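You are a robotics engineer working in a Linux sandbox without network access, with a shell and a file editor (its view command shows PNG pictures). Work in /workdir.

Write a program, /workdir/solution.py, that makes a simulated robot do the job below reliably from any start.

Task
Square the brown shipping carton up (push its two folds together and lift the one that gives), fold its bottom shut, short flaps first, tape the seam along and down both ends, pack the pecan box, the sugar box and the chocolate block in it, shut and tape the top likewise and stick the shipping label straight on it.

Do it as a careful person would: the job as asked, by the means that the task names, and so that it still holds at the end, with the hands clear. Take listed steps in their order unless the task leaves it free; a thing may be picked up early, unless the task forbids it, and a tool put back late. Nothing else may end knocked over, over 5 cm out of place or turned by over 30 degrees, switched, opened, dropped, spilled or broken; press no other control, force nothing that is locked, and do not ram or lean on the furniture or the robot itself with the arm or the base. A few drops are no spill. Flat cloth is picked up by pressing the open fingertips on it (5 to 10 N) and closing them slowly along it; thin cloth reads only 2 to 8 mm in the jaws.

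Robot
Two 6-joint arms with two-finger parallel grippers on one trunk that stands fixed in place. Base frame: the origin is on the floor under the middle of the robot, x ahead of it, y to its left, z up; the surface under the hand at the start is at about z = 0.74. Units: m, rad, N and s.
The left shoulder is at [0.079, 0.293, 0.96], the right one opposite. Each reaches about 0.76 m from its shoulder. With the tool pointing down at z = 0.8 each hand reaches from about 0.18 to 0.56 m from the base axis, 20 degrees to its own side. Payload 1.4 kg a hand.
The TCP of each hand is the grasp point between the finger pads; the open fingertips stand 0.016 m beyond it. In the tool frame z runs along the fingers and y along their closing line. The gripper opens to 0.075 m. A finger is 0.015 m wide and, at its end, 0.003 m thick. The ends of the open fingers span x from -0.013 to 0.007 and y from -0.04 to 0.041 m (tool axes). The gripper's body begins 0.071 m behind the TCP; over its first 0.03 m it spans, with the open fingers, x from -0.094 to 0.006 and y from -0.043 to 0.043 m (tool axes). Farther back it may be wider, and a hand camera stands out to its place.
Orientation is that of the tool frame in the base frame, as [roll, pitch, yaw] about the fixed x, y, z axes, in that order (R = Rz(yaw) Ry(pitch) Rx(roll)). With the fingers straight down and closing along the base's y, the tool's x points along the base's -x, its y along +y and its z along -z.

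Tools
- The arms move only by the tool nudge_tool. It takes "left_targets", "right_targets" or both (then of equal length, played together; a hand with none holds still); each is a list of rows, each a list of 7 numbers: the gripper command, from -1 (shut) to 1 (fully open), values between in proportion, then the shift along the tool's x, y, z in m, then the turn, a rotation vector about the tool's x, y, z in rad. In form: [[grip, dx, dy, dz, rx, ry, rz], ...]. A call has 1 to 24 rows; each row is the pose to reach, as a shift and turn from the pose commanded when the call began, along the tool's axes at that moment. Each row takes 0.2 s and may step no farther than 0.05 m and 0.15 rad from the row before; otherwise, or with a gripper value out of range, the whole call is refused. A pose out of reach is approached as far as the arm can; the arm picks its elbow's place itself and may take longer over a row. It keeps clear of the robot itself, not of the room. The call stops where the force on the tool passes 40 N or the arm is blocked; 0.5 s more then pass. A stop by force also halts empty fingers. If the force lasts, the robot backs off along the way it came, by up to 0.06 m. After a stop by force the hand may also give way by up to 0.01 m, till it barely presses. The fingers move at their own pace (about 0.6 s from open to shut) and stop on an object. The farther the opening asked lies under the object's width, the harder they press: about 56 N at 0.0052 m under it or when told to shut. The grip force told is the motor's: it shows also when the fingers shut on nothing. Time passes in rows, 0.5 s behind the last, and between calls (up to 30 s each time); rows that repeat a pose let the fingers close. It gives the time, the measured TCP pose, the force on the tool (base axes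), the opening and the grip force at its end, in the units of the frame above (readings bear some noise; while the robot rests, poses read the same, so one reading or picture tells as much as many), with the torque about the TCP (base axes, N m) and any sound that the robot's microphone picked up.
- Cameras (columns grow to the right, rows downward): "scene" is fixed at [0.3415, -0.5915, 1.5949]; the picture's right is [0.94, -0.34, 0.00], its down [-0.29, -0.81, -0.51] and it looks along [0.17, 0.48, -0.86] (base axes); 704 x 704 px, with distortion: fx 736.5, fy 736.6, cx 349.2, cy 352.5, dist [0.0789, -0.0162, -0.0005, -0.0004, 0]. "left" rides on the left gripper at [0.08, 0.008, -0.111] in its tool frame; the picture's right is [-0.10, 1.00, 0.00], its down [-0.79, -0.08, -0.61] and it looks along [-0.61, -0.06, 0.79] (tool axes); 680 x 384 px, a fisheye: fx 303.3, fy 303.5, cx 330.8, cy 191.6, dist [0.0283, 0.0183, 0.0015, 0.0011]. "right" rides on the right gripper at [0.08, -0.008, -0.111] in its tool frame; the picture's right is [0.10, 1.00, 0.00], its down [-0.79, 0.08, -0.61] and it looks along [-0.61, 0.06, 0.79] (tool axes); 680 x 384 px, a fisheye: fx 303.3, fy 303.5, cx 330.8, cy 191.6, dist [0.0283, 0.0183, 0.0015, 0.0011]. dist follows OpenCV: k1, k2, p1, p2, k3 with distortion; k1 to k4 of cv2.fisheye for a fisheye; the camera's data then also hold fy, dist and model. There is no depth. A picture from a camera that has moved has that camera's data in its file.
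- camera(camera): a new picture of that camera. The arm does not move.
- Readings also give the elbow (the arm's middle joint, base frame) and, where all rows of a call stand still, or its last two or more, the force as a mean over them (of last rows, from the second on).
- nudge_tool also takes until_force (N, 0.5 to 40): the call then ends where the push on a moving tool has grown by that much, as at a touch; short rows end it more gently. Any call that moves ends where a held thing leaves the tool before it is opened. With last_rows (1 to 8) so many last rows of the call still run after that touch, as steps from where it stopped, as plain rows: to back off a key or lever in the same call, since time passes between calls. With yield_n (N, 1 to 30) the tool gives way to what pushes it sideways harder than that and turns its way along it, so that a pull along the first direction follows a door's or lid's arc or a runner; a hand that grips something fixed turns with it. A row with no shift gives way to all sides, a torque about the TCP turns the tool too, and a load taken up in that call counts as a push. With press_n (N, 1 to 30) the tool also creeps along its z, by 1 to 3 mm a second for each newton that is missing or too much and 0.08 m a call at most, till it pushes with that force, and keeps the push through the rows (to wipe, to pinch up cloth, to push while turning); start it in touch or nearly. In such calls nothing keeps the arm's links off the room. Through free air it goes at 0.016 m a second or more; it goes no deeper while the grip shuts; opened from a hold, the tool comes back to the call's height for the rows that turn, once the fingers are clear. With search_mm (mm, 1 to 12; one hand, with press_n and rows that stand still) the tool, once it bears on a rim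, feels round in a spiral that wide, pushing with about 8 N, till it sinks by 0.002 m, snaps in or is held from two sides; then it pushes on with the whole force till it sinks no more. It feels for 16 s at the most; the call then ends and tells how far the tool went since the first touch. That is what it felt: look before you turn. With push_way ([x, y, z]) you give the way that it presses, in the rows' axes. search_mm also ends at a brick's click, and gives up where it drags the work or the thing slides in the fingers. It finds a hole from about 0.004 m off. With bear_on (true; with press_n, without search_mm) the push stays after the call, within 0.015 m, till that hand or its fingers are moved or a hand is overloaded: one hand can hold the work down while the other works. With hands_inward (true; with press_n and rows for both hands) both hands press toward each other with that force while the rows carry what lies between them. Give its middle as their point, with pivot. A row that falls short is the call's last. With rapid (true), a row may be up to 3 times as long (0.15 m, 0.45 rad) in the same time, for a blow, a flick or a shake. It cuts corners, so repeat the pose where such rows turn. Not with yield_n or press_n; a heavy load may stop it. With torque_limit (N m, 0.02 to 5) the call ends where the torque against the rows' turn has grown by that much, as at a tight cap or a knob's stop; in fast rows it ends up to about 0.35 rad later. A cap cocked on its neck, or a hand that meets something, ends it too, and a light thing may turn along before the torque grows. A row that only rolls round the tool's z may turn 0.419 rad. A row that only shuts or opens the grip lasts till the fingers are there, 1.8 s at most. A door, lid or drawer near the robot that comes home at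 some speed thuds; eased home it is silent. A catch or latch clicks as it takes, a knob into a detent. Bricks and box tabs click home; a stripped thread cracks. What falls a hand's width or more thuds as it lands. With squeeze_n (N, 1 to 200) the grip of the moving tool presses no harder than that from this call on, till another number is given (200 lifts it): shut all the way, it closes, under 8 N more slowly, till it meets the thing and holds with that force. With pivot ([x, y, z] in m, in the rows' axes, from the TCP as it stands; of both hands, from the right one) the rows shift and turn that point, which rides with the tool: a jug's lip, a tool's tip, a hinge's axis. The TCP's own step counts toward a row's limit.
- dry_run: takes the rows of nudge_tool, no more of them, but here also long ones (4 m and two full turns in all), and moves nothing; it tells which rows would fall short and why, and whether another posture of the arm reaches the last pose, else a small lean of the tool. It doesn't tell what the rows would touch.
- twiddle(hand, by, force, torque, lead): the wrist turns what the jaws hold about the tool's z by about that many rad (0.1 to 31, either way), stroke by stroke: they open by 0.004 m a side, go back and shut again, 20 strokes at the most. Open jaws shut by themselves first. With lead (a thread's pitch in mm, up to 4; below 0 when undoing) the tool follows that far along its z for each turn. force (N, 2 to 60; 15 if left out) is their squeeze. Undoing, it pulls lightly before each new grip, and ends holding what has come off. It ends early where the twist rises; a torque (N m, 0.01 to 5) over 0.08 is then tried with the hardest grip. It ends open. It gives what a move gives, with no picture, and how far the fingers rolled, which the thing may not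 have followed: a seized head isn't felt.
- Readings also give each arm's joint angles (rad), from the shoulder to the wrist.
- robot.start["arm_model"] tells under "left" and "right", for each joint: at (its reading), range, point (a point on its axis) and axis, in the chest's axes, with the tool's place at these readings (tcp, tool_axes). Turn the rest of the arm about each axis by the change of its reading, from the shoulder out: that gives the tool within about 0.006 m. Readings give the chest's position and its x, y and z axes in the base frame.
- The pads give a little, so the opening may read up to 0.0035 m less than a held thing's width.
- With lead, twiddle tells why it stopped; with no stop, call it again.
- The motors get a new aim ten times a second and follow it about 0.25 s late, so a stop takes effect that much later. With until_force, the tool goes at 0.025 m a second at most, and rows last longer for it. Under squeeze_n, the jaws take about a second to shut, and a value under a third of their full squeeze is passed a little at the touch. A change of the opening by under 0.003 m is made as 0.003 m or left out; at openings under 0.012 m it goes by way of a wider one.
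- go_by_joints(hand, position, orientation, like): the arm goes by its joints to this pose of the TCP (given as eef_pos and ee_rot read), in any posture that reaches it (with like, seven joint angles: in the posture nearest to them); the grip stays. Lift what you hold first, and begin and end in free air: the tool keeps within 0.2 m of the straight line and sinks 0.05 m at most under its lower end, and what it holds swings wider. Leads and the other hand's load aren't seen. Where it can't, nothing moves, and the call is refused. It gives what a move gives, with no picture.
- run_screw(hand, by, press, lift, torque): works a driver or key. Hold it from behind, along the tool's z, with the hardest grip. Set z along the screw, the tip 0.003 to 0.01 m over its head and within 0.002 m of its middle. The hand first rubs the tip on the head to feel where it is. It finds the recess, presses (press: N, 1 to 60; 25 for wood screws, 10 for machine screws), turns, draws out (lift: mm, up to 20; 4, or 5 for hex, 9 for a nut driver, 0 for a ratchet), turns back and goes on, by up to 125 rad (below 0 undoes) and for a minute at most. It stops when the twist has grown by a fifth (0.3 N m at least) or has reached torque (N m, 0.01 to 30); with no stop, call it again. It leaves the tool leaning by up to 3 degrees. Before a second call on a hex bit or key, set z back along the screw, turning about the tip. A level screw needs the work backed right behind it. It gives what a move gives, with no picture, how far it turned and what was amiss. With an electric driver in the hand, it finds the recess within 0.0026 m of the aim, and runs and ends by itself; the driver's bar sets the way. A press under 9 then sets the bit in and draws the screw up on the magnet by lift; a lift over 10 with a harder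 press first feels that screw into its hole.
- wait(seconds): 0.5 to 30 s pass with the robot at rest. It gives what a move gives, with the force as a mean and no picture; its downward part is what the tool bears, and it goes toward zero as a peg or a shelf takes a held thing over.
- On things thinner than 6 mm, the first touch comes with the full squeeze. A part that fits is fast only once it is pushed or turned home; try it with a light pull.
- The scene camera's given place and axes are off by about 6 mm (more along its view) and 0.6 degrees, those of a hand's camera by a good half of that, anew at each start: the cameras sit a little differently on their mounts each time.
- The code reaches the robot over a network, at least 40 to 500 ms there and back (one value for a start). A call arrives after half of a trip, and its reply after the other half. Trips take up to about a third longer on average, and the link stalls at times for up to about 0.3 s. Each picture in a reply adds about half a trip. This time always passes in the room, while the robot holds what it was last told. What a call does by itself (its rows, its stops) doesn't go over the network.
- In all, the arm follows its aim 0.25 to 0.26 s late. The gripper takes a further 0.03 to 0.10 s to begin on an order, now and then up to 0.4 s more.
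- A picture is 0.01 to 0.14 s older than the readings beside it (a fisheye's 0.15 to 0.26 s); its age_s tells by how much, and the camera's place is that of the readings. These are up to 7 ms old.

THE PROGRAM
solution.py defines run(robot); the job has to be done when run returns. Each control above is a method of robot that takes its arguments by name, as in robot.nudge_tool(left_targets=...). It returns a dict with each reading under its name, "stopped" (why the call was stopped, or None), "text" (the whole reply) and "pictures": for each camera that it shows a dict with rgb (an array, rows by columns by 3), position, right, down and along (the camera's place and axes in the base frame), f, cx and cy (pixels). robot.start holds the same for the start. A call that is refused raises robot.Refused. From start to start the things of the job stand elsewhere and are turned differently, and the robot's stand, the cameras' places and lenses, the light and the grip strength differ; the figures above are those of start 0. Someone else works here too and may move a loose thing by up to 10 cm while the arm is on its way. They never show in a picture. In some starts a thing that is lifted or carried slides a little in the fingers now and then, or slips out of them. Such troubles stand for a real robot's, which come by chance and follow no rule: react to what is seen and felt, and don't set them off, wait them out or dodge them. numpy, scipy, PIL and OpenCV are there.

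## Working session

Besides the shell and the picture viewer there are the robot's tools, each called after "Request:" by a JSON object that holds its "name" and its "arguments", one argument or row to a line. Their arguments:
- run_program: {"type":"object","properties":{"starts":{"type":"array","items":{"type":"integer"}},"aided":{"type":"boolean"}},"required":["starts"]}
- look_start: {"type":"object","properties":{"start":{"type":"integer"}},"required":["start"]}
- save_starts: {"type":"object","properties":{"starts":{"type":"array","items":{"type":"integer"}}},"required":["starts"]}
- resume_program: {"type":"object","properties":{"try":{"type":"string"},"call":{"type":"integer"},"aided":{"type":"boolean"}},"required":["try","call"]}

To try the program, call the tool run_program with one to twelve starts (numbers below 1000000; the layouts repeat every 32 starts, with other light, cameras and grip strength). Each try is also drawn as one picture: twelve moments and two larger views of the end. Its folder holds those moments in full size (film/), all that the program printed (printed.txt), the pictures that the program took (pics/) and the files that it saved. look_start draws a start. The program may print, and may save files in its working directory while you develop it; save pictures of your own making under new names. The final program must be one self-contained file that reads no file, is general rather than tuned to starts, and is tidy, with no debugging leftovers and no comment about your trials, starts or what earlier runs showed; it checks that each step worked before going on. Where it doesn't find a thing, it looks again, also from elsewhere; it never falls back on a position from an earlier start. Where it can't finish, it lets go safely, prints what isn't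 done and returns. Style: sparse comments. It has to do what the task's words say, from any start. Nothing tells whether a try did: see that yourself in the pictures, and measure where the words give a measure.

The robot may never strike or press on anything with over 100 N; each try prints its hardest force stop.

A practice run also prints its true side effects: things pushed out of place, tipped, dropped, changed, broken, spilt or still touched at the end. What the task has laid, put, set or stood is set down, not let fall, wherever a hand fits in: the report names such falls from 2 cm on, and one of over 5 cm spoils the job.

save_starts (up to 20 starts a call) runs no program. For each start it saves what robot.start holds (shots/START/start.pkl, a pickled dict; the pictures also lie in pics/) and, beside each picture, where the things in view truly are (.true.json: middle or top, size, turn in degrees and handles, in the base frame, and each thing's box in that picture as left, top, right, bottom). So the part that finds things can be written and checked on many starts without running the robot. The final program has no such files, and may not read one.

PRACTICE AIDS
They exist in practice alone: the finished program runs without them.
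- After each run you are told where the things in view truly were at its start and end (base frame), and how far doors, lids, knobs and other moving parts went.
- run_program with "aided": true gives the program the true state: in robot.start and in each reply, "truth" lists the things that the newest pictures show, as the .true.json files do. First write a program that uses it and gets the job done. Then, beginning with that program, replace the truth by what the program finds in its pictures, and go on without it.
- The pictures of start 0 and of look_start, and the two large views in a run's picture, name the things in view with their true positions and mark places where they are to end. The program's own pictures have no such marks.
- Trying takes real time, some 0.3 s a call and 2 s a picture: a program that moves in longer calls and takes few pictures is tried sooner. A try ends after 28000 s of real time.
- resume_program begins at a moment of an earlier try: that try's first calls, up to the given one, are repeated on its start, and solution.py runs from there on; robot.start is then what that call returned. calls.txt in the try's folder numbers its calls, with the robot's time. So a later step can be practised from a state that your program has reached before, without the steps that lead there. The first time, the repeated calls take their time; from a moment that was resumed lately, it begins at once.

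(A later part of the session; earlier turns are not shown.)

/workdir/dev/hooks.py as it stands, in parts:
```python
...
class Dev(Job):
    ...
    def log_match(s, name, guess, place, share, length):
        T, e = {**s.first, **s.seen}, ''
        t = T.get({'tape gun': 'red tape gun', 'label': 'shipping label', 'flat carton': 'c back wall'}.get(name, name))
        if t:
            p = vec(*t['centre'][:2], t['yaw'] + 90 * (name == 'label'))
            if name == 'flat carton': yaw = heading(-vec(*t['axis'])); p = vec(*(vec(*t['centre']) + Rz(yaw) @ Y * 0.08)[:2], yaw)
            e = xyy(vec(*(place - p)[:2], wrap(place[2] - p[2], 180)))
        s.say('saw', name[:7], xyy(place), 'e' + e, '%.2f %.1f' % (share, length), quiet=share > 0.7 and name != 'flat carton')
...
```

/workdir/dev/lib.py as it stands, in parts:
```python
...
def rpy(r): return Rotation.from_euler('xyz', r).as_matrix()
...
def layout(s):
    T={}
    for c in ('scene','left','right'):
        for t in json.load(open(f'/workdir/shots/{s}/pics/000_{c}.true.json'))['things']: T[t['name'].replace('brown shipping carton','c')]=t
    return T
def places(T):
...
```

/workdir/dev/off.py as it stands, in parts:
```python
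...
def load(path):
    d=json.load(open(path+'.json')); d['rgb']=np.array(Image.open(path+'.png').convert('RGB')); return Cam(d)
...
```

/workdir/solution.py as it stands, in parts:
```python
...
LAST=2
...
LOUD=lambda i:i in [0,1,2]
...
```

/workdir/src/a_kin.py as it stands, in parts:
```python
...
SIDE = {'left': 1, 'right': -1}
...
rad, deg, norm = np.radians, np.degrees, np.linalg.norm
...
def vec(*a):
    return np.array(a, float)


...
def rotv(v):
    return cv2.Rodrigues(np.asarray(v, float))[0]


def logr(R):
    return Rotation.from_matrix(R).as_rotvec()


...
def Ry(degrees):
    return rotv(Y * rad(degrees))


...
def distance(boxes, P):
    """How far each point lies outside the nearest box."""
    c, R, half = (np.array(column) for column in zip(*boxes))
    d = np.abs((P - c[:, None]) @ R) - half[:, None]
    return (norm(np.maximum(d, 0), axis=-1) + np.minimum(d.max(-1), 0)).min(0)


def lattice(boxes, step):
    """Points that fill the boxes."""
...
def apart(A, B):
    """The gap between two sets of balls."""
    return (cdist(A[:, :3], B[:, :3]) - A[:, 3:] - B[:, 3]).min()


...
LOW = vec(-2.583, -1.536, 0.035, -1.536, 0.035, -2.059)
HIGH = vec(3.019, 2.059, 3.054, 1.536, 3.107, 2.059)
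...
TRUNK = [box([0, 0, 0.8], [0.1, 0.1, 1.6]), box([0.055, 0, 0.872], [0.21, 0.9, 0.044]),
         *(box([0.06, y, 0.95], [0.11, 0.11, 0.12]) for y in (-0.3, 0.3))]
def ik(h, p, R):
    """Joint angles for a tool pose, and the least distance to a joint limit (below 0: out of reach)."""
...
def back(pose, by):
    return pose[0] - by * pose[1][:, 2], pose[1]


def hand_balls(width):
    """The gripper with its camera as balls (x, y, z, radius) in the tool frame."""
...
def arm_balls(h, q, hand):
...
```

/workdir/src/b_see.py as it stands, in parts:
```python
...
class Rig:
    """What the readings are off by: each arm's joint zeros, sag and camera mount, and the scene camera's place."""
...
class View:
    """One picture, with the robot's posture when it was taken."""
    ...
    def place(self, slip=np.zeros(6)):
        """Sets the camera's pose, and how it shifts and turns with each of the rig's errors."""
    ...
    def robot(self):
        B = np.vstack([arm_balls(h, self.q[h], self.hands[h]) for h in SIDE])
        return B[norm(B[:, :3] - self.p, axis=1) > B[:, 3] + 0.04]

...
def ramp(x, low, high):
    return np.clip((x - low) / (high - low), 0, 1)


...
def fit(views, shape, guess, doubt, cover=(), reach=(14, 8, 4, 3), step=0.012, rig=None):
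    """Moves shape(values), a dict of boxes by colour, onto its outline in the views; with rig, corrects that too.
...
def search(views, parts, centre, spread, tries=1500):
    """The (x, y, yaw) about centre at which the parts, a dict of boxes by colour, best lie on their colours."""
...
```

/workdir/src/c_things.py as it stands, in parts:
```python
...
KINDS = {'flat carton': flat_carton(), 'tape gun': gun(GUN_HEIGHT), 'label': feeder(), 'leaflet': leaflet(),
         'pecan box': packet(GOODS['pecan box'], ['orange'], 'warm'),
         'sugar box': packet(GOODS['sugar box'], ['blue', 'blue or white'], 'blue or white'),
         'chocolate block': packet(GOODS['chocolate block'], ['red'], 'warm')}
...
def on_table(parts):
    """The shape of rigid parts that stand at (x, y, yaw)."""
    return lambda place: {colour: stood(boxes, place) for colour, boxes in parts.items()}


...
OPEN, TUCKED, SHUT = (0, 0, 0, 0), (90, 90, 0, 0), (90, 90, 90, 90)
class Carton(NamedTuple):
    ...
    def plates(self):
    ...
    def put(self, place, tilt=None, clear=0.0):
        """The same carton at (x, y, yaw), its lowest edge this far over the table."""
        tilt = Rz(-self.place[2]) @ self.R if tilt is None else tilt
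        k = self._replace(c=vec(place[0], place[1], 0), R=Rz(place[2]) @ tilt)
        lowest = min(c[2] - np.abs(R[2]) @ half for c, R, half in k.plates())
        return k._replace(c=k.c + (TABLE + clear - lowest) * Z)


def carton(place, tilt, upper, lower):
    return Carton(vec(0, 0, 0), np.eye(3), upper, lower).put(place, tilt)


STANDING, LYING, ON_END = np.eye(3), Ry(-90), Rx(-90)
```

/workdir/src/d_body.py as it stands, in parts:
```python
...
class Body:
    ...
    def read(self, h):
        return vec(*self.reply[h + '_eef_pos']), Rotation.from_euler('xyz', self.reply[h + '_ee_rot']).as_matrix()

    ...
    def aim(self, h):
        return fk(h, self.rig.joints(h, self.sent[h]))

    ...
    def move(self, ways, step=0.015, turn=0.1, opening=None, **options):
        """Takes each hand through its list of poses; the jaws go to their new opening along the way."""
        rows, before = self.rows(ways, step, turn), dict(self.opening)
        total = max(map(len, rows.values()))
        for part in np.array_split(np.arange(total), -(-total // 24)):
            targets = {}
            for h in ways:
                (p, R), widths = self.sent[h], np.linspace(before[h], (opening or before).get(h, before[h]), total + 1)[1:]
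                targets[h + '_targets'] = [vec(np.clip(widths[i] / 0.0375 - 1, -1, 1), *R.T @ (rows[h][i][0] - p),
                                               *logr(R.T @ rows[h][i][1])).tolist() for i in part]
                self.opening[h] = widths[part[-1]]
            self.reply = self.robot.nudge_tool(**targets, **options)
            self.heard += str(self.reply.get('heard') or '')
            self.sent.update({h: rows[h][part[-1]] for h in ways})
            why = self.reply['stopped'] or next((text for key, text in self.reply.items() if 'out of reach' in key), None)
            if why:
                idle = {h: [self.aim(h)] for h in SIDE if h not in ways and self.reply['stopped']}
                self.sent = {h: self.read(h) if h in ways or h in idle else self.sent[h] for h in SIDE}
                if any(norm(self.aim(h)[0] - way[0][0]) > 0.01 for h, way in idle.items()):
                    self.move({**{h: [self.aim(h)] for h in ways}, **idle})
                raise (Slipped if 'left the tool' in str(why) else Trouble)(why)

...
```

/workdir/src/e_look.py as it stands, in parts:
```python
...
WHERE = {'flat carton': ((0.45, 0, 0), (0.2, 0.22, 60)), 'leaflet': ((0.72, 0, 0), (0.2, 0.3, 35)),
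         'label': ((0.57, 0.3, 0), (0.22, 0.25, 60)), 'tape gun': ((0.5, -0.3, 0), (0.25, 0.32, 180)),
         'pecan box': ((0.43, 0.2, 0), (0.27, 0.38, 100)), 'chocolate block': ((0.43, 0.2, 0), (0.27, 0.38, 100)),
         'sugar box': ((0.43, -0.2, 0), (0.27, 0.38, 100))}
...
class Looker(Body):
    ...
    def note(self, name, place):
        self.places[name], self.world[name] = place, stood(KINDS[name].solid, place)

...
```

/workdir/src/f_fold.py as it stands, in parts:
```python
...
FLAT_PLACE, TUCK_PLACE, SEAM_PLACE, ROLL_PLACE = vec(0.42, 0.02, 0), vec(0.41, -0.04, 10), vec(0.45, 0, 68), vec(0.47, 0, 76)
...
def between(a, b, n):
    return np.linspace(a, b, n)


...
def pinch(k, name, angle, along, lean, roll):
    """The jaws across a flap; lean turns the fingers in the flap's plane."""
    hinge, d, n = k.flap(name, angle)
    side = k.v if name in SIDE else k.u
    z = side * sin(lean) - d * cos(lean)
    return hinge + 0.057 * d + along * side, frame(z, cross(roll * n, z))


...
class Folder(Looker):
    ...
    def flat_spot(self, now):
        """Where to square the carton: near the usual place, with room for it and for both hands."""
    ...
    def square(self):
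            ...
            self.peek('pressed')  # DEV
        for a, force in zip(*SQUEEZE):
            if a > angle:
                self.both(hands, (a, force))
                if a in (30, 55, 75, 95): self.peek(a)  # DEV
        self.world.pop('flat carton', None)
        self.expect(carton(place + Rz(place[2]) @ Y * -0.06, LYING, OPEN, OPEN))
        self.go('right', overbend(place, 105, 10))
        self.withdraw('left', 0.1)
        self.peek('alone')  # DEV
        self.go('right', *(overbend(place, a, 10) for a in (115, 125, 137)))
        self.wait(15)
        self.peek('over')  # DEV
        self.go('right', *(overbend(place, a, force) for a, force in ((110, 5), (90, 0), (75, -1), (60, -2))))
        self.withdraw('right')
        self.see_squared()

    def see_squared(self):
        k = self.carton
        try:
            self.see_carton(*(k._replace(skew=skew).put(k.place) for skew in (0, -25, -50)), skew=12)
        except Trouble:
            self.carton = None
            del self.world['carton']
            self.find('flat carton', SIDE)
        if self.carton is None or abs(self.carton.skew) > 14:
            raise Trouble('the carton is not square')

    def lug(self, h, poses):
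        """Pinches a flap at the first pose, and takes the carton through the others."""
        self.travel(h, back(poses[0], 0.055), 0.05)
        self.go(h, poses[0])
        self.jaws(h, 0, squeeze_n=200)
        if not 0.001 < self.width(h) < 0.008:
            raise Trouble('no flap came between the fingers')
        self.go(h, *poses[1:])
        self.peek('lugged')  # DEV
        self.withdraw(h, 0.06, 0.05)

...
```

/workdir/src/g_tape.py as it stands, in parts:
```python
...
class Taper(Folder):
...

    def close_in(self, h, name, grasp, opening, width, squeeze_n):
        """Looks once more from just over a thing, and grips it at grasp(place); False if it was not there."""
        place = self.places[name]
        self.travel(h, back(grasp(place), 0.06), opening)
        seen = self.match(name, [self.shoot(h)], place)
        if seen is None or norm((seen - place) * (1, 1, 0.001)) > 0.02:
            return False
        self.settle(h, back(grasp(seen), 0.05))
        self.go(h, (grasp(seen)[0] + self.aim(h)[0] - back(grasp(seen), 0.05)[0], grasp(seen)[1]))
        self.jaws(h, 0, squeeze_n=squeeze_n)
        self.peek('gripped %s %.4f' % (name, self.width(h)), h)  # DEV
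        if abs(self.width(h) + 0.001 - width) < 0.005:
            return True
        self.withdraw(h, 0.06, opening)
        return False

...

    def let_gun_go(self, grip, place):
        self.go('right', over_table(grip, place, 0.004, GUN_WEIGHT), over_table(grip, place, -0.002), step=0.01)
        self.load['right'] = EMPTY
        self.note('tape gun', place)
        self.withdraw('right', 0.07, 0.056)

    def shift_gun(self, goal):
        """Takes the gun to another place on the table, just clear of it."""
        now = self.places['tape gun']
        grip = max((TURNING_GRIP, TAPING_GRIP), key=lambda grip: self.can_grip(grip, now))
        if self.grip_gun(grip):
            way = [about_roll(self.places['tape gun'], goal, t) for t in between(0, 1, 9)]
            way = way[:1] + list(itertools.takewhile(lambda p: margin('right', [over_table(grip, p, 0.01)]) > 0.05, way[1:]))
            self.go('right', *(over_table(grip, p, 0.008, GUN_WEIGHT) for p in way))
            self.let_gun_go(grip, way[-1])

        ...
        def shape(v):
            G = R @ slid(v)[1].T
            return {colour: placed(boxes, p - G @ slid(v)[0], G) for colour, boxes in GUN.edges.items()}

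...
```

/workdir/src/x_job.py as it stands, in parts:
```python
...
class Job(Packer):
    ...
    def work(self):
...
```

```bash
cd /workdir; sed -i "s/t\['yaw'\] + 90 \* (name == 'label'))/t.get('yaw', 0) + 90 * (name == 'label'))/" dev/hooks.py
cat > /tmp/l.py <<'E'
exec(open('/workdir/dev/lib.py').read())
for s in range(32):
    T=layout(s); P=places(T)
    print(s,' '.join('%s(%d %d %d)'%(n[:4],p[0]*1e3,p[1]*1e3,p[2]) for n,p in sorted(P.items())), T.get('leaflet',{}).get('centre'),T.get('leaflet',{}).get('yaw'))
E
python3 /tmp/l.py
```

```text
0 choc(361 226 -29) flat(538 -117 24) labe(593 241 33) peca(476 215 -82) suga(340 -370 -104) None None
1 choc(348 230 180) flat(475 -80 0) labe(568 210 0) peca(453 210 -87) suga(365 -350 -92) None None
2 choc(273 351 81) labe(478 347 3) peca(379 396 -109) suga(312 -250 -111) tape(555 -271 12) None None
3 choc(356 277 84) flat(497 -31 3) labe(606 274 22) peca(471 261 -88) suga(371 -305 99) None None
4 choc(273 247 129) flat(425 -30 0) labe(518 260 0) peca(403 260 -87) suga(315 -300 -92) tape(489 -366 10) None None
5 choc(310 326 -73) flat(465 14 -4) labe(542 306 -5) peca(442 373 73) suga(345 -241 -80) None None
6 choc(398 311 -149) flat(462 28 6) labe(686 313 -2) peca(525 306 -119) suga(409 -235 -83) None None
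7 choc(331 239 -89) flat(475 -30 0) labe(568 260 0) peca(453 260 -87) suga(321 -370 -70) None None
8 choc(458 279 -103) flat(529 -6 25) labe(637 336 9) peca(423 440 -96) suga(407 -242 -80) None None
9 choc(267 226 104) flat(425 -80 0) labe(518 210 0) peca(367 239 -77) suga(315 -350 -92) None None
10 choc(408 248 94) flat(413 -22 8) labe(607 240 -20) peca(449 386 -100) suga(401 -325 -86) None None
11 choc(410 292 -95) flat(515 30 24) labe(617 354 29) peca(505 355 -88) suga(373 -268 -101) None None
12 choc(384 326 99) flat(467 -50 -13) labe(629 371 -31) peca(489 340 -67) suga(389 -291 -112) tape(615 -309 7) None None
13 choc(381 245 59) flat(421 -133 -15) labe(593 225 30) peca(477 201 -85) suga(389 -401 -75) [0.756, -0.083, 0.873] -99.0
14 choc(296 389 -139) flat(360 26 19) labe(535 335 -2) peca(463 475 93) suga(307 -247 -78) tape(498 -215 15) None None
15 choc(333 275 -116) flat(385 -5 3) labe(611 236 -28) peca(454 279 -51) suga(400 -287 -85) None None
16 choc(426 354 83) flat(525 20 0) labe(618 310 0) peca(513 363 93) suga(415 -250 -92) None None
17 choc(354 227 33) flat(466 -133 -9) labe(620 229 -5) peca(491 196 -67) suga(366 -370 -79) tape(574 -389 0) None None
18 choc(372 381 146) flat(499 34 9) labe(592 346 4) peca(493 371 -100) suga(360 -228 -84) tape(552 -304 14) None None
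19 choc(365 206 -107) flat(426 -97 8) labe(458 232 1) peca(305 321 175) suga(260 -221 91) None None
20 choc(293 263 -1) flat(462 -15 10) labe(549 333 -33) peca(419 355 -71) suga(300 -252 114) tape(522 -305 -4) None None
21 choc(385 226 90) flat(470 -71 -31) labe(617 300 5) peca(366 439 6) suga(326 -291 -115) None None
22 choc(374 176 -174) flat(459 -133 -4) labe(576 154 16) peca(478 240 94) suga(359 -376 -119) None None
23 choc(415 173 -133) flat(484 -111 9) labe(561 272 -12) peca(398 276 12) suga(335 -389 -108) None None
24 choc(367 281 -109) flat(435 17 -4) labe(598 360 -38) peca(461 353 -92) suga(363 -224 -94) None None
25 choc(309 239 -110) flat(387 -107 -17) labe(501 203 -2) peca(397 236 -96) suga(367 -370 -89) None None
26 choc(329 240 8) flat(380 -29 -21) labe(505 270 -3) peca(358 320 3) suga(267 -337 -73) None None
27 choc(290 360 -92) flat(425 20 0) labe(518 310 0) peca(436 316 87) suga(275 -273 75) None None
28 choc(345 356 -94) flat(392 -38 -3) labe(582 256 -4) peca(465 256 95) suga(316 -302 84) None None
29 choc(335 225 -163) flat(475 -80 0) labe(568 210 0) peca(455 269 60) suga(365 -350 -92) None None
30 choc(288 290 -78) flat(410 -36 -20) labe(563 306 31) peca(411 317 -56) suga(309 -275 -53) None None
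31 choc(318 230 58) flat(450 -55 -4) labe(562 289 2) peca(424 278 -86) suga(324 -312 -98) None None
```

```bash
cd /workdir; cat > /tmp/l.py <<'E'
exec(open('/workdir/dev/lib.py').read())
out={}
for s in range(32):
    T=layout(s); P=places(T); st=pickle.load(open(f'/workdir/shots/{s}/start.pkl','rb')); rig=Rig()
    read={h:(vec(*st[h+'_eef_pos']),rpy(st[h+'_ee_rot'])) for h in SIDE}
    V=[View('scene',st['pictures']['scene'],read,{h:hand_balls(0.075) for h in SIDE},rig)]
    msg=''
    for n in ('tape gun','leaflet','flat carton'):
        if n in P: continue
        g=search(V,KINDS[n].patches,*WHERE[n]); p,sh,ln=fit(V,on_table(KINDS[n].edges),g,vec(0.02,0.02,12),(),(16,10,6,4,3),0.008)
        P[n]=p; msg+=' %s(%d %d %d) %.2f %.1f'%(n[:4],p[0]*1e3,p[1]*1e3,p[2],sh,ln)
    print(s,msg); out[s]=P
pickle.dump(out,open('/workdir/dev/layouts.pkl','wb'))
E
time python3 /tmp/l.py
```

```text
0  tape(538 -403 1) 0.88 1.4 leaf(726 -104 8) 0.83 1.2
1  tape(539 -417 10) 0.86 1.3 leaf(738 -103 0) 0.67 1.1
2  leaf(608 68 7) 0.59 1.7 flat(349 64 -35) 0.86 2.2
3  tape(593 -383 5) 0.78 1.3 leaf(697 -78 6) 0.51 1.5
4  leaf(681 -47 0) 0.51 1.4
5  tape(477 -372 1) 0.61 1.0 leaf(650 -44 -1) 0.55 1.3
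6  tape(592 -275 8) 0.81 1.3 leaf(801 21 0) 0.78 1.1
7  tape(559 -363 10) 0.84 1.3 leaf(763 -55 0) 0.87 1.4
8  tape(594 -273 5) 0.87 1.3 leaf(778 -69 0) 0.69 1.1
9  tape(409 -385 -58) 0.56 0.1 leaf(684 -99 0) 0.69 1.7
10  tape(638 -376 8) 0.72 1.4 leaf(749 -69 -1) 0.62 1.4
11  tape(653 -338 11) 0.78 1.3 leaf(752 17 12) 0.61 1.4
12  leaf(761 61 -10) 0.79 1.1
13  tape(606 -404 -12) 0.71 1.1 leaf(655 -52 -8) 0.67 1.4
14  leaf(698 139 -4) 0.54 1.4
15  tape(405 -470 -180) 0.46 0.3 leaf(706 -112 -13) 0.70 1.2
16  tape(585 -314 10) 0.80 1.3 leaf(784 -3 0) 0.66 1.3
17  leaf(664 -64 -10) 0.88 1.4
18  leaf(697 41 -3) 0.73 1.1
19  tape(553 -443 1) 0.76 1.3 leaf(720 -111 0) 0.49 1.4
20  leaf(684 68 -2) 0.59 1.1
21  tape(546 -155 30) 0.00 0.0 leaf(734 53 -3) 0.56 1.7
22  tape(540 -501 -177) 0.04 1.3 leaf(715 -121 6) 0.68 1.5
23  tape(542 -381 30) 0.65 1.2 leaf(741 -90 -1) 0.47 1.8
24  tape(559 -342 4) 0.84 1.3 leaf(688 -25 0) 0.77 1.4
25  tape(587 -408 1) 0.75 0.9 leaf(638 -80 6) 0.54 1.4
26  tape(515 -389 13) 0.76 1.3 leaf(607 -41 1) 0.58 1.8
27  tape(491 -314 9) 0.79 1.3 leaf(692 -6 0) 0.70 1.2
28  tape(366 -304 135) 0.15 0.2 leaf(718 -8 -1) 0.53 1.4
29  tape(546 -405 11) 0.76 1.3 leaf(739 -94 0) 0.71 1.5
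30  tape(540 -348 13) 0.80 1.3 leaf(656 6 -10) 0.82 1.4
31  tape(559 -393 20) 0.81 1.2 leaf(694 7 5) 0.76 1.1
real	0m8.057s
user	0m11.294s
sys	0m0.219s
```

```bash
cd /workdir; cat > /tmp/l2.py <<'E'
import pickle,numpy as np
L=pickle.load(open('/workdir/dev/layouts.pkl','rb'))
for s,p in {9:(0.489,-0.416,10),15:(0.59,-0.38,0),21:(0.55,-0.39,-10),22:(0.57,-0.42,5),28:(0.53,-0.35,5)}.items(): L[s]['tape gun']=np.array(p)
pickle.dump(L,open('/workdir/dev/layouts.pkl','wb'))
E
python3 /tmp/l2.py
cat > dev/sim.py <<'E'
"""Kinematic stand-in: sim.py starts... ; prints troubles, least clearances and joint margins per stage"""
import sys,inspect,traceback,os
exec(open('/workdir/dev/lib.py').read())
L=pickle.load(open('/workdir/dev/layouts.pkl','rb'))
class Fake:
    class Refused(Exception): pass
    def __init__(s,st):
        s.r={k:v for k,v in st.items() if k!='pictures'}; s.start=dict(s.r); s.n=0; s.rows=0
    def nudge_tool(s,**kw):
        s.n+=1; s.r['stopped']=None; s.r['heard']='snap'
        for h in SIDE:
            rows=kw.get(h+'_targets')
            if not rows: continue
            A=np.vstack([np.zeros(7),rows]); assert 1<=len(rows)<=24
            assert norm(np.diff(A[:,1:4],axis=0),axis=1).max()<=0.05
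            assert max(norm(logr(rotv(a).T@rotv(b))) for a,b in zip(A[:,4:],A[1:,4:]))<=0.15
            p,R=vec(*s.r[h+'_eef_pos']),rpy(s.r[h+'_ee_rot'])
            s.r[h+'_eef_pos']=p+R@A[-1,1:4]; s.r[h+'_ee_rot']=Rotation.from_matrix(R@rotv(A[-1,4:])).as_euler('xyz'); s.r[h+'_width']=(A[-1,0]+1)*0.0375
        s.rows+=len(A)-1
        return dict(s.r)
    def wait(s,seconds): s.n+=1; return dict(s.r)
def caller(skip=('move','go','both','jaws','settle','step','caller','withdraw','to','rows')):
    f=sys._getframe()
    while f.f_code.co_name in skip: f=f.f_back
    return '%s:%d'%(f.f_code.co_name,f.f_lineno) if f.f_code.co_name!='travel' else 'travel<%s:%d'%(f.f_back.f_code.co_name,f.f_back.f_lineno)
class Sim(Job):
    pics=0
    def say(s,*a,**k):
        if LOUD: print('   ',*[np.round(x,3) if isinstance(x,(np.ndarray,float)) else x for x in a])
    def peek(s,*a): pass
    log_match=log_carton=log_stroke=checkpoint=peek_gun=peek
    def skip(s,i): s.stage=i; return i>LAST
    def failed(s,name,t): s.notes.append('FAIL[%d] %s @%s'%(s.stage,t,' '.join('%s:%d'%(f.name,f.lineno) for f in traceback.extract_tb(t.__traceback__)[1:5]))); raise StopIteration
    def shoot(s,name): s.pics+=1
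    def calibrate(s):
        for n,p in s.true.items(): s.note(n,p)
    def match(s,name,views,guess): s.note(name,guess); return guess
    def seek(s,name,views): return s.places[name]
    def match_carton(s,views,k,**kw): return k.put(k.place),1
    def gun_in_hand(s,grip): return grip
    def drag_flat(s):
        goal=s.flat_spot(s.places['flat carton']); old=s.find
        def find(name,*a): s.note(name,goal); return old(name,*a)
        s.find=find; r=super().drag_flat(); s.find=old; return r
    def jaws(s,h,opening,**o):
        super().jaws(h,opening,**o); f=sys._getframe(1)
        if opening==0 and 'squeeze_n' in o: s.reply[h+'_width']=s.robot.r[h+'_width']=f.f_locals.get('width',0.003)
    def move(s,ways,step=0.015,turn=0.1,**kw):
        rows=s.rows(ways,step,turn); who=caller()
        if not who.startswith('travel'):
          n=len(next(iter(rows.values())))
          for i in range(0,n,2) if n>1 else [0]:
            B={}
            for h in SIDE:
                q,m=ik(h,*(rows[h][i] if h in rows else s.aim(h))); B[h]=arm_balls(h,q,s.shape(h))
                if h not in rows: continue
                if m<0.0: s.worst(who,h[0]+' limit',m*100)
                for name,boxes in {**s.world,'trunk':TRUNK}.items():
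                    b=B[h][:len(s.shape(h))] if name=='trunk' else B[h]
                    if name in('carton','flat carton','table') or (name==sys._getframe(2).f_locals.get('name')): continue
                    if name=='tape gun' and who.split(':')[0] in('close_in','let_gun_go','shift_gun'): continue
                    d=(distance(boxes,b[:,:3])-b[:,3]).min()
                    if d<0: s.worst(who,h[0]+' '+name,d*1e3)
            d=apart(*B.values())
            if d<0.0: s.worst(who,'arms',d*1e3)
        return super().move(ways,step,turn,**kw)
    def worst(s,who,what,d): key='[%d]%s %s'%(s.stage,who.split(':')[0] if not LOUD else who,what); s.bad[key]=min(s.bad.get(key,0),d)
    def expect(s,k):
        super().expect(k); P=lattice(k.plates(),0.02)
        for name,boxes in s.world.items():
            if name not in('carton','table') and (d:=distance(boxes,P).min())<0: s.worst(caller(('expect','caller','see_carton')),'carton in '+name,d*1e3)
if os.path.exists('/workdir/dev/sim_extra.py'): exec(open('/workdir/dev/sim_extra.py').read())
o=dict(a.split('=') for a in sys.argv[1:] if '=' in a); LAST=int(o.get('last',99)); LOUD=int(o.get('loud',0))
for n in [int(a) for a in sys.argv[1:] if '=' not in a] or range(32):
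    job=Sim(Fake(pickle.load(open(f'/workdir/shots/{n}/start.pkl','rb')))); job.true=L[n]; job.notes=[]; job.bad={}; t=time.time()
    try: job.work()
    except StopIteration: pass
    except Exception: job.notes.append(traceback.format_exc()[-700:])
    print(n,'calls %d rows %d pics %d %.0fs'%(job.robot.n,job.robot.rows,job.pics,time.time()-t),'; '.join('%s %d'%x for x in job.bad.items() if x[1]<=-1),*job.notes,flush=True)
E
python3 dev/sim.py 27 loud=1
```

```text
    flat [ 0.425  0.02  -0.   ] -> [0.4 0.  0. ]
    flat [0.4 0.  0. ] -> [0.4 0.  0. ]
    gap 3 0.138
    gap 7 0.093
    went 3 0.019
    went 7 0.065
    gun rest [ 0.492 -0.315  9.98 ] [ 0.525 -0.338 75.   ] 0.015
    fetch pecan box -0.012 [  0.436   0.316 267.   ]
    drag pecan box [-0.026  0.042  0.   ] 0.011 0.017
    fetch pecan box 0.015 [  0.41    0.358 267.   ]
    down [-0.    -0.    -0.006]
    fetch sugar box 0.035 [  0.275  -0.273 255.   ]
    down [-0.     0.    -0.006]
    fetch chocolate block 0.044 [  0.29   0.36 -92.  ]
    down [-0.    -0.    -0.006]
    gap 3 0.137
    gap 7 0.091
    went 3 0.018
    went 7 0.066
27 calls 357 rows 2098 pics 93 8s [2]lug:202 r trunk -6
```

```bash
cd /workdir; export OMP_NUM_THREADS=1 OPENBLAS_NUM_THREADS=1; (python3 dev/sim.py $(seq 0 15) > /tmp/s1.txt &  python3 dev/sim.py $(seq 16 31) > /tmp/s2.txt; wait); cat /tmp/s1.txt /tmp/s2.txt | cut -c1-420
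```

```text
stand it bottom up: the right hand has no free way to [ 0.31 -0.18  0.92]
0 calls 38 rows 184 pics 6 1s  FAIL[2] the right hand has no free way to [ 0.31 -0.18  0.92] @stand_up:247 lug:201 travel:168
stand it bottom up: the right hand has no free way to [ 0.26 -0.17  0.92]
1 calls 38 rows 166 pics 6 1s  FAIL[2] the right hand has no free way to [ 0.26 -0.17  0.92] @stand_up:247 lug:201 travel:168
2 calls 355 rows 2106 pics 93 7s [1]drag_flat r trunk -16; [10]tape r trunk -8
stand it bottom up: the right hand has no free way to [ 0.28 -0.13  0.92]
3 calls 38 rows 170 pics 6 1s  FAIL[2] the right hand has no free way to [ 0.28 -0.13  0.92] @stand_up:247 lug:201 travel:168
4 calls 361 rows 2067 pics 96 9s 
5 calls 354 rows 2025 pics 90 7s [2]lug r trunk -5
stand it bottom up: the right hand has no free way to [ 0.3  -0.09  0.92]
6 calls 38 rows 164 pics 6 1s  FAIL[2] the right hand has no free way to [ 0.3  -0.09  0.92] @stand_up:247 lug:201 travel:168
stand it bottom up: the right hand has no free way to [ 0.26 -0.14  0.92]
7 calls 38 rows 165 pics 6 1s  FAIL[2] the right hand has no free way to [ 0.26 -0.14  0.92] @stand_up:247 lug:201 travel:168
square the carton up: the right hand cannot reach [ 0.49 -0.05  0.82]
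8 calls 45 rows 257 pics 9 4s  FAIL[1] the right hand cannot reach [ 0.49 -0.05  0.82] @square:181 go:122 move:49 rows:94
stand it bottom up: the right hand has no free way to [ 0.29 -0.2   0.92]
9 calls 38 rows 167 pics 6 1s  FAIL[2] the right hand has no free way to [ 0.29 -0.2   0.92] @stand_up:247 lug:201 travel:168
stand it bottom up: the right hand has no free way to [ 0.24 -0.11  0.92]
10 calls 38 rows 161 pics 6 1s [1]drag_flat l trunk -1 FAIL[2] the right hand has no free way to [ 0.24 -0.11  0.92] @stand_up:247 lug:201 travel:168
stand it bottom up: the right hand has no free way to [ 0.28 -0.11  0.92]
11 calls 38 rows 182 pics 6 1s  FAIL[2] the right hand has no free way to [ 0.28 -0.11  0.92] @stand_up:247 lug:201 travel:168
12 calls 354 rows 2049 pics 90 7s 
stand it bottom up: the right hand has no free way to [ 0.22 -0.14  0.92]
13 calls 38 rows 172 pics 6 1s  FAIL[2] the right hand has no free way to [ 0.22 -0.14  0.92] @stand_up:247 lug:201 travel:168
14 calls 357 rows 2099 pics 93 8s [1]drag_flat l trunk -3; [2]lug r trunk -5
stand it bottom up: the right hand has no free way to [ 0.28 -0.11  0.92]
15 calls 38 rows 162 pics 6 1s  FAIL[2] the right hand has no free way to [ 0.28 -0.11  0.92] @stand_up:247 lug:201 travel:168
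16 calls 355 rows 2065 pics 90 7s 
stand it bottom up: the right hand has no free way to [ 0.26 -0.14  0.92]
17 calls 52 rows 278 pics 12 4s  FAIL[2] the right hand has no free way to [ 0.26 -0.14  0.92] @stand_up:247 lug:201 travel:168
18 calls 356 rows 2093 pics 93 7s 
stand it bottom up: the right hand has no free way to [ 0.29 -0.22  0.92]
19 calls 31 rows 114 pics 3 1s  FAIL[2] the right hand has no free way to [ 0.29 -0.22  0.92] @stand_up:247 lug:201 travel:168
20 calls 359 rows 2105 pics 93 8s 
21 calls 352 rows 2011 pics 90 7s 
22 calls 353 rows 2022 pics 90 10s [2]lug r trunk -6
23 calls 347 rows 2056 pics 93 9s 
24 calls 356 rows 2059 pics 90 8s 
stand it bottom up: the right hand has no free way to [ 0.27 -0.2   0.92]
25 calls 38 rows 164 pics 6 2s  FAIL[2] the right hand has no free way to [ 0.27 -0.2   0.92] @stand_up:247 lug:201 travel:168
stand it bottom up: the right hand has no free way to [ 0.28 -0.15  0.92]
26 calls 38 rows 170 pics 6 1s  FAIL[2] the right hand has no free way to [ 0.28 -0.15  0.92] @stand_up:247 lug:201 travel:168
27 calls 357 rows 2098 pics 93 8s [2]lug r trunk -6
stand it bottom up: the right hand has no free way to [ 0.28 -0.13  0.92]
28 calls 38 rows 167 pics 6 1s  FAIL[2] the right hand has no free way to [ 0.28 -0.13  0.92] @stand_up:247 lug:201 travel:168
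stand it bottom up: the right hand has no free way to [ 0.29 -0.18  0.92]
29 calls 38 rows 171 pics 6 1s  FAIL[2] the right hand has no free way to [ 0.29 -0.18  0.92] @stand_up:247 lug:201 travel:168
30 calls 353 rows 1995 pics 90 8s 
stand it bottom up: the right hand has no free way to [ 0.26 -0.12  0.92]
31 calls 38 rows 164 pics 6 1s  FAIL[2] the right hand has no free way to [ 0.26 -0.12  0.92] @stand_up:247 lug:201 travel:168
```

```bash
cd /workdir; grep -l "stand" dev/e*.py | head; cat dev/e9.py | head -60; cat > /tmp/t.py <<'E'
exec(open('/workdir/dev/lib.py').read())
for x in (0.38,0.42,0.46):
  for y in (-0.16,-0.11,-0.06,0.0):
    k=carton(vec(x,y,0),LYING,OPEN,OPEN); line=''
    for h in SIDE:
      for flex in (-15,-30):
       for lean in (-45,-30,0,30,45):
        P=pinch(k,'far',0,0,lean,-1)[0],pinch(k,'far',flex,0,lean,-1)[1]
        m=min(ik(h,*P)[1],ik(h,*back(P,0.055))[1])
        line+=' %5.2f'%m
       line+=' |'
    print(x,y,line)
k=carton(vec(0.42,-0.1,0),LYING,OPEN,OPEN)
P=pinch(k,'far',0,0,35,-1)[0],pinch(k,'far',-15,0,35,-1)[1]; print(P,ik('right',*P),ik('right',*back(P,0.055)),LOW,HIGH)
E
python3 /tmp/t.py
```

```text
def tip_pose(h,p,R,F=(0,0,0)):
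    return loaded(h,p-0.016*R[:,2],R,(p,np.asarray(F,float)))
def body(b):
    b.n=47
    b.by('right',vec(0,-0.08,0.05))
    for h in SIDE: b.jump(h,vec(0.4,SIDE[h]*0.27,0.93),Ry(-20)@DOWN)
    c,K,th,_=report(b,'start')
    checkpoint(b,'lying')
    a=K[:,0]; yaw=deg(np.arctan2(a[1],a[0]))-90
    def P(h,c,gap,ang,F=0):
        s=SIDE[h]
        R=Rz(yaw)@Ry(-25)@Rx(-s*65)@DOWN@Rz(s*(ang-25))
        return tip_pose(h,c+s*a*(0.1135+gap),R,-s*a*F)
    def both(*ways,**kw): return b.move(**{h:[P(h,*w) for w in ways] for h in SIDE},**kw)
    g=c-0.012*K[:,2]
    both((g+0.08*Z,0.05,65),(g,0.03,65),grip={'left':-1,'right':-1})
    state(b,'near'); say(P('left',g,0,65)[1][:,0],P('right',g,0,65)[1][:,0])
    both((g,0,65,8),step=0.01); state(b,'squeezed'); report(b,'sq')
    up=vec(g[0],g[1],0.93)
    both((up,0,65,8),step=0.02); state(b,'up'); report(b,'up')
    for ang in (35,5,-35):
        both((up,0,ang,8)); report(b,'ang%d'%ang)
    both((vec(g[0],g[1],0.885),0,-35,8),step=0.01); state(b,'down'); report(b,'down')
    both((vec(g[0],g[1],0.885),0.04,-35,0),step=0.01); report(b,'free')
    checkpoint(b,'stood')
def run(robot): harness(Bot(robot),body)
0.38 -0.16   0.21  0.08 -1.02 -1.75 -3.30 | -0.03 -0.21 -1.01 -1.63 -3.28 | -0.29 -0.01  0.17 -0.29 -1.17 | -0.13  0.18  0.33 -0.06 -0.26 |
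0.38 -0.11   0.08  0.10 -1.02 -1.00 -1.92 | -0.01 -0.18 -1.00 -0.81 -1.91 | -0.47 -0.17  0.23 -0.17 -0.71 | -0.30  0.04  0.49  0.05 -0.09 |
0.38 -0.06  -0.08  0.12 -1.01 -0.63 -1.12 |  0.03 -0.14 -0.98 -0.55 -1.00 | -0.70 -0.34  0.23  0.00 -0.23 | -0.53 -0.11  0.49  0.18 -0.04 |
0.38 0.0  -0.41 -0.07 -0.99 -0.38 -0.73 | -0.06 -0.08 -0.96 -0.58 -0.62 | -1.06 -0.64  0.23  0.23  0.00 | -0.90 -0.38  0.49  0.38  0.12 |
0.42 -0.16   0.24  0.14 -0.78 -1.75 -3.38 |  0.01 -0.12 -0.82 -1.64 -3.38 | -0.26  0.14  0.15 -0.25 -0.71 | -0.08  0.33  0.33 -0.02 -0.08 |
0.42 -0.11   0.12  0.16 -0.74 -0.95 -2.00 |  0.05 -0.09 -0.79 -0.74 -2.01 | -0.46 -0.05  0.26 -0.18 -0.33 | -0.27  0.16  0.52  0.06 -0.07 |
0.42 -0.06  -0.02  0.18 -0.69 -0.57 -1.10 |  0.09 -0.05 -0.74 -0.68 -0.97 | -0.72 -0.25  0.25  0.00 -0.18 | -0.52 -0.02  0.52  0.18 -0.00 |
0.42 0.0  -0.21 -0.01 -0.61 -0.31 -0.72 |  0.04  0.03 -0.67 -0.75 -0.61 | -1.05 -0.58  0.24  0.23  0.04 | -0.97 -0.31  0.51  0.38  0.16 |
0.46 -0.16   0.26  0.18 -0.48 -1.81 -3.54 |  0.05 -0.06 -0.65 -1.70 -3.55 | -0.22  0.19  0.17 -0.26 -0.27 | -0.02  0.41  0.37  0.03 -0.01 |
0.46 -0.11   0.17  0.21 -0.42 -0.88 -2.16 |  0.09 -0.02 -0.60 -0.77 -2.18 | -0.44  0.14  0.36 -0.12 -0.21 | -0.24  0.31  0.56  0.10 -0.00 |
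0.46 -0.06   0.06  0.23 -0.35 -0.50 -1.07 |  0.13  0.03 -0.54 -0.84 -0.93 | -0.76 -0.12  0.33  0.05 -0.08 | -0.54  0.10  0.57  0.22  0.07 |
0.46 0.0  -0.06  0.07 -0.24 -0.52 -0.73 |  0.17  0.10 -0.44 -0.94 -0.60 | -1.31 -0.50  0.30  0.27  0.10 | -1.22 -0.23  0.55  0.41  0.23 |
(array([ 0.3075, -0.1   ,  0.9052]), array([[ 0.554 , -0.2588,  0.7912],
       [-0.8192, -0.    ,  0.5736],
       [-0.1485, -0.9659, -0.212 ]])) (array([ 0.9939,  0.2497,  3.0904, -1.541 ,  1.9287, -1.3371]), np.float64(-0.03641067343312221)) (array([ 1.1562, -0.1157,  3.2658, -1.3331,  2.0865, -1.295 ]), np.float64(-0.2117812478593044)) [-2.583 -1.536  0.035 -1.536  0.035 -2.059] [3.019 2.059 3.054 1.536 3.107 2.059]
```

```bash
cd /workdir; grep -l "pinch\|lean" dev/e*.py; cat > /tmp/t.py <<'E'
exec(open('/workdir/dev/lib.py').read())
goal=TUCK_PLACE
for x,y,yaw in itertools.product((0.38,0.44),(-0.16,-0.1,-0.03),(-15,0,15)):
    k=carton(vec(x,y,yaw),LYING,OPEN,OPEN)
    def way(lean, swing, end, flex, dip,along):
            places = [k.place + (goal - k.place) * vec(t, t, 0) + ramp(t, 0.4, 1) * (swing - k.place[2]) * Z for t in between(0, 1, 8)]
            steps = [(k.put(p, Ry(84 * t - 84), 0.018), -7) for p, t in zip(places, between(0, 1, 8))]
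            steps += [(k.put(places[-1], STANDING, -0.002), 0), (k.put(vec(*goal[:2], end), STANDING), flex)]
            first = pinch(k, 'far', 0, along, lean, -1)[0], pinch(k, 'far', dip, along, lean, -1)[1]
            return [first, *(pinch(s, 'far', a, along, lean, -1) for s, a in steps)]
    res=[]
    for o in itertools.product((-15,0,10,20,30,40),(30,10,-10,-30),(10,-10,-30),(0,8),(-15,-25),(0,)):
        W=way(*o); ms=[ik('right',*p)[1] for p in [back(W[0],0.055),*W,back(W[-1],0.03)]]
        res.append((min(ms),o,np.argmin(ms)))
    res.sort(key=lambda r:-r[0]); print(x,y,yaw,[(round(r[0],2),r[1][:5],int(r[2])) for r in res[:2]],[(round(r[0],2),r[1][:5],int(r[2])) for r in res if r[1][2]==10 and r[1][4]==-15][:1])
E
python3 /tmp/t.py | sed 's/np.float64//g'
```

```text
dev/e11.py
dev/e25.py
dev/e27.py
0.38 -0.16 -15 [((0.07), (30, -30, 10, 8, -25), 2), ((0.07), (30, -30, -10, 0, -25), 2)] [((0.01), (30, -30, 10, 8, -15), 1)]
0.38 -0.16 0 [((-0.14), (30, -30, 10, 8, -25), 1), ((-0.14), (30, -30, -10, 0, -25), 1)] [((-0.29), (30, -30, 10, 8, -15), 1)]
0.38 -0.16 15 [((-0.16), (30, -30, 10, 8, -25), 1), ((-0.16), (30, -30, -10, 0, -25), 1)] [((-0.63), (30, -10, 10, 8, -15), 0)]
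0.38 -0.1 -15 [((0.27), (30, -30, -10, 8, -25), 9), ((0.27), (30, -30, -30, 0, -25), 9)] [((0.1), (30, -30, 10, 8, -15), 12)]
0.38 -0.1 0 [((0.01), (30, -30, 10, 8, -25), 0), ((0.01), (30, -30, -10, 0, -25), 0)] [((-0.14), (30, -30, 10, 8, -15), 0)]
0.38 -0.1 15 [((-0.13), (30, -30, 10, 8, -25), 1), ((-0.13), (30, -30, -10, 0, -25), 1)] [((-0.4), (20, -30, 10, 8, -15), 9)]
0.38 -0.03 -15 [((0.36), (40, -30, -10, 0, -25), 0), ((0.36), (40, -30, -10, 8, -25), 0)] [((0.25), (40, -30, 10, 8, -15), 12)]
0.38 -0.03 0 [((0.22), (30, -30, -10, 8, -25), 0), ((0.22), (30, -30, -30, 0, -25), 0)] [((0.1), (30, -30, 10, 8, -15), 12)]
0.38 -0.03 15 [((-0.04), (30, -30, 10, 8, -25), 0), ((-0.04), (30, -30, -10, 0, -25), 0)] [((-0.2), (30, -30, 10, 8, -15), 0)]
0.44 -0.16 -15 [((0.09), (30, -30, 10, 8, -25), 0), ((0.09), (30, -30, -10, 8, -25), 0)] [((-0.03), (30, -30, 10, 8, -15), 0)]
0.44 -0.16 0 [((-0.08), (30, -30, 10, 8, -25), 0), ((-0.08), (30, -30, -10, 0, -25), 0)] [((-0.28), (30, -30, 10, 8, -15), 0)]
0.44 -0.16 15 [((-0.06), (30, -30, 10, 8, -25), 2), ((-0.06), (30, -30, -10, 0, -25), 2)] [((-0.11), (40, -10, 10, 8, -15), 1)]
0.44 -0.1 -15 [((0.27), (30, -30, -10, 8, -25), 9), ((0.27), (30, -30, -30, 0, -25), 9)] [((0.1), (30, -30, 10, 8, -15), 12)]
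0.44 -0.1 0 [((0.01), (30, -30, 10, 8, -25), 0), ((0.01), (30, -30, -10, 0, -25), 0)] [((-0.12), (30, -30, 10, 8, -15), 0)]
0.44 -0.1 15 [((-0.04), (40, -10, 10, 8, -25), 0), ((-0.04), (40, -10, -10, 0, -25), 0)] [((-0.22), (40, -10, 10, 8, -15), 0)]
0.44 -0.03 -15 [((0.36), (40, -30, -10, 0, -25), 0), ((0.36), (40, -30, -10, 8, -25), 0)] [((0.25), (40, -30, 10, 8, -15), 12)]
0.44 -0.03 0 [((0.23), (30, -30, -10, 8, -25), 0), ((0.23), (30, -30, -30, 0, -25), 0)] [((0.1), (30, -30, 10, 8, -15), 12)]
0.44 -0.03 15 [((0.03), (30, -30, 10, 8, -25), 0), ((0.03), (30, -30, -10, 0, -25), 0)] [((-0.1), (30, -30, 10, 8, -15), 0)]
```

```bash
cd /workdir; cat > /tmp/t.py <<'E'
exec(open('/workdir/dev/lib.py').read())
goal=TUCK_PLACE
H=hand_balls(0.03)
def tr(p): return (distance(TRUNK,p[0]+H[:,:3]@p[1].T)-H[:,3]).min()
for x,y,yaw in itertools.product((0.38,0.44),(-0.16,-0.1,-0.03),(-15,0,15)):
    k=carton(vec(x,y,yaw),LYING,OPEN,OPEN)
    def way(h,lean, swing, end, flex, dip):
            s=SIDE[h]; lean*=-s; swing*=s
            places = [k.place + (goal - k.place) * vec(t, t, 0) + ramp(t, 0.4, 1) * (swing - k.place[2]) * Z for t in between(0, 1, 8)]
            steps = [(k.put(p, Ry(84 * t - 84), 0.018), -7) for p, t in zip(places, between(0, 1, 8))]
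            steps += [(k.put(places[-1], STANDING, -0.002), 0), (k.put(vec(*goal[:2], end), STANDING), flex)]
            first = pinch(k, 'far', 0, 0, lean, s)[0], pinch(k, 'far', dip, 0, lean, s)[1]
            return [first, *(pinch(c, 'far', a, 0, lean, s) for c, a in steps)]
    line=''
    for h in SIDE:
      res=[]
      for o in itertools.product((20,30,40,50),(30,10,-10),(10,-10),(0,8),(-15,-25)):
        W=way(h,*o); W=[back(W[0],0.05),*W,back(W[-1],0.03)]; ms=[ik(h,*p)[1] for p in W]
        res.append((min(ms),o,np.argmin(ms),tr(W[0])))
      res.sort(key=lambda r:-r[0]); r=res[0]; line+=' | %s %.2f %s @%d trunk %d'%(h[0],r[0],r[1],r[2],r[3]*1e3)
    print(x,y,yaw,line)
E
python3 /tmp/t.py | sed 's/np.float64//g'; cat dev/e11.py | head -40
```

```text
0.38 -0.16 -15  | l 0.50 (40, 30, 10, 8, -25) @8 trunk 20 | r 0.07 (30, 30, 10, 8, -25) @2 trunk 6
0.38 -0.16 0  | l 0.56 (50, 30, 10, 0, -25) @2 trunk 9 | r -0.14 (30, 30, 10, 8, -25) @1 trunk -6
0.38 -0.16 15  | l 0.73 (50, 30, 10, 8, -25) @0 trunk 7 | r -0.16 (30, 30, 10, 8, -25) @0 trunk -28
0.38 -0.1 -15  | l 0.27 (40, 30, 10, 0, -25) @0 trunk 20 | r 0.27 (30, 30, -10, 8, -25) @9 trunk 13
0.38 -0.1 0  | l 0.54 (40, 30, 10, 8, -25) @0 trunk 13 | r 0.01 (30, 30, 10, 8, -25) @0 trunk 15
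0.38 -0.1 15  | l 0.62 (50, 30, 10, 0, -25) @2 trunk 7 | r -0.13 (30, 30, 10, 8, -25) @1 trunk -19
0.38 -0.03 -15  | l 0.03 (40, 30, 10, 0, -25) @0 trunk 20 | r 0.36 (40, 30, -10, 0, -25) @0 trunk 7
0.38 -0.03 0  | l 0.26 (40, 30, 10, 0, -25) @0 trunk 13 | r 0.22 (30, 30, -10, 8, -25) @0 trunk 15
0.38 -0.03 15  | l 0.58 (40, 30, 10, 8, -25) @0 trunk 7 | r -0.03 (30, 30, 10, 8, -25) @0 trunk 20
0.44 -0.16 -15  | l 0.50 (50, 30, 10, 0, -25) @2 trunk 46 | r 0.09 (30, 30, 10, 8, -25) @0 trunk 34
0.44 -0.16 0  | l 0.59 (50, 30, 10, 0, -25) @2 trunk 35 | r -0.09 (30, 30, 10, 8, -25) @0 trunk 12
0.44 -0.16 15  | l 0.75 (50, 30, 10, 8, -25) @2 trunk 31 | r -0.05 (40, 30, 10, 8, -25) @0 trunk 41
0.44 -0.1 -15  | l 0.37 (40, 30, 10, 8, -25) @0 trunk 41 | r 0.27 (30, 30, -10, 8, -25) @9 trunk 34
0.44 -0.1 0  | l 0.54 (40, 30, 10, 8, -25) @8 trunk 35 | r 0.02 (30, 30, 10, 8, -25) @0 trunk 35
0.44 -0.1 15  | l 0.62 (50, 30, 10, 0, -25) @2 trunk 31 | r 0.05 (50, 30, 10, 8, -25) @2 trunk 46
0.44 -0.03 -15  | l 0.15 (40, 30, 10, 0, -25) @0 trunk 41 | r 0.37 (40, 30, -10, 0, -25) @0 trunk 33
0.44 -0.03 0  | l 0.31 (40, 30, 10, 0, -25) @0 trunk 35 | r 0.24 (30, 30, -10, 8, -25) @0 trunk 35
0.44 -0.03 15  | l 0.59 (40, 30, 10, 8, -25) @9 trunk 33 | r 0.04 (30, 30, 10, 8, -25) @0 trunk 38
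import itertools
def tip_pose(h,p,R,F=(0,0,0)):
    return loaded(h,p-0.016*R[:,2],R,(p,np.asarray(F,float)))
def flap_pinch(c,axis,top,side,along,psi,flex,sg):
    a=Rz(axis)@X; n=side*np.cross(Z,a)
    hinge=vec(c[0],c[1],top)+0.082*n+along*a
    down=-np.cos(rad(flex))*Z+np.sin(rad(flex))*n
    z=np.cos(rad(psi))*down+np.sin(rad(psi))*a
    y=sg*unit(np.cross(down,a))
    return hinge-0.058*down, np.column_stack([np.cross(y,z),y,z])
def swivel(b,c0,ax0,c1,ax1,top):
    best=(-9,)
    for h,side,along,psi,flex,sg in itertools.product(SIDE,(1,-1),(-0.05,0,0.05),(-40,-20,0,20,40),(0,12),(1,-1)):
        way=[flap_pinch(c0+(c1-c0)*t,ax0+(ax1-ax0)*t,top,side,along,psi,flex,sg) for t in np.linspace(0,1,5)]
        p,R=way[0]; q,Q=way[-1]
        m=min(0.4,*(ik(h,*w)[1] for w in way+[(p-0.06*R[:,2],R),(q-0.06*Q[:,2],Q)]))-flex*0.005-abs(along)-abs(psi)*0.001
        if m>best[0]: best=(m,h,way,(side,along,psi,flex,sg))
    m,h,way,o=best; say('swivel',m,h,o)
    p,R=way[0]
    b.jaws(h,1); b.travel(h,p-0.06*R[:,2],R); b.go(h,(p,R),step=0.015); b.jaws(h,-1)
    b.go(h,*way[1:],step=0.015,turn=0.1); b.jaws(h,1)
    p,R=way[-1]; b.go(h,(p-0.06*R[:,2],R))
def body(b):
    for h in SIDE: b.travel(h,vec(0.33,0.3*SIDE[h],1.0),Ry(-20)@DOWN)
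    c,K,th,_=report(b,'start'); carton_boxes(b,c,K)
    swivel(b,c,deg(np.arctan2(K[1,0],K[0,0])),vec(0.43,0,0),170,0.9315)
    c,K,th,_=report(b,'turned'); carton_boxes(b,c,K)
    checkpoint(b,'turned')
    u=K[:,0]; yaw=deg(np.arctan2(-u[1],-u[0])); w=Rz(yaw)@Y
    def P(h,phi,off=0,F=0,r=0.05):
        s=SIDE[h]; f=rad(phi)
        d=np.cos(f)*Z-s*np.sin(f)*w; n=s*np.cos(f)*w+np.sin(f)*Z
        tip=c+s*0.08*w+0.0555*Z+r*d+(0.005+off)*n
        R=Rz(yaw)@Ry(-15)@Rx(-s*np.interp(phi,[0,90],[45,30]))@DOWN
        return tip_pose(h,tip,R,-n*F)
    def both(*ways,**kw): return b.move(**{h:[P(h,*w) for w in ways] for h in SIDE},**kw)
    for h in SIDE: b.jaws(h,-1); b.travel(h,*P(h,0,0.04))
    both((0,),(10,0,2),(20,0,4),step=0.015); state(b,'20'); report(b,'20')
    both((45,0,7),step=0.015); state(b,'45'); report(b,'45')
    both((70,0,7),(90,0,7),step=0.015); state(b,'90'); report(b,'90')
```

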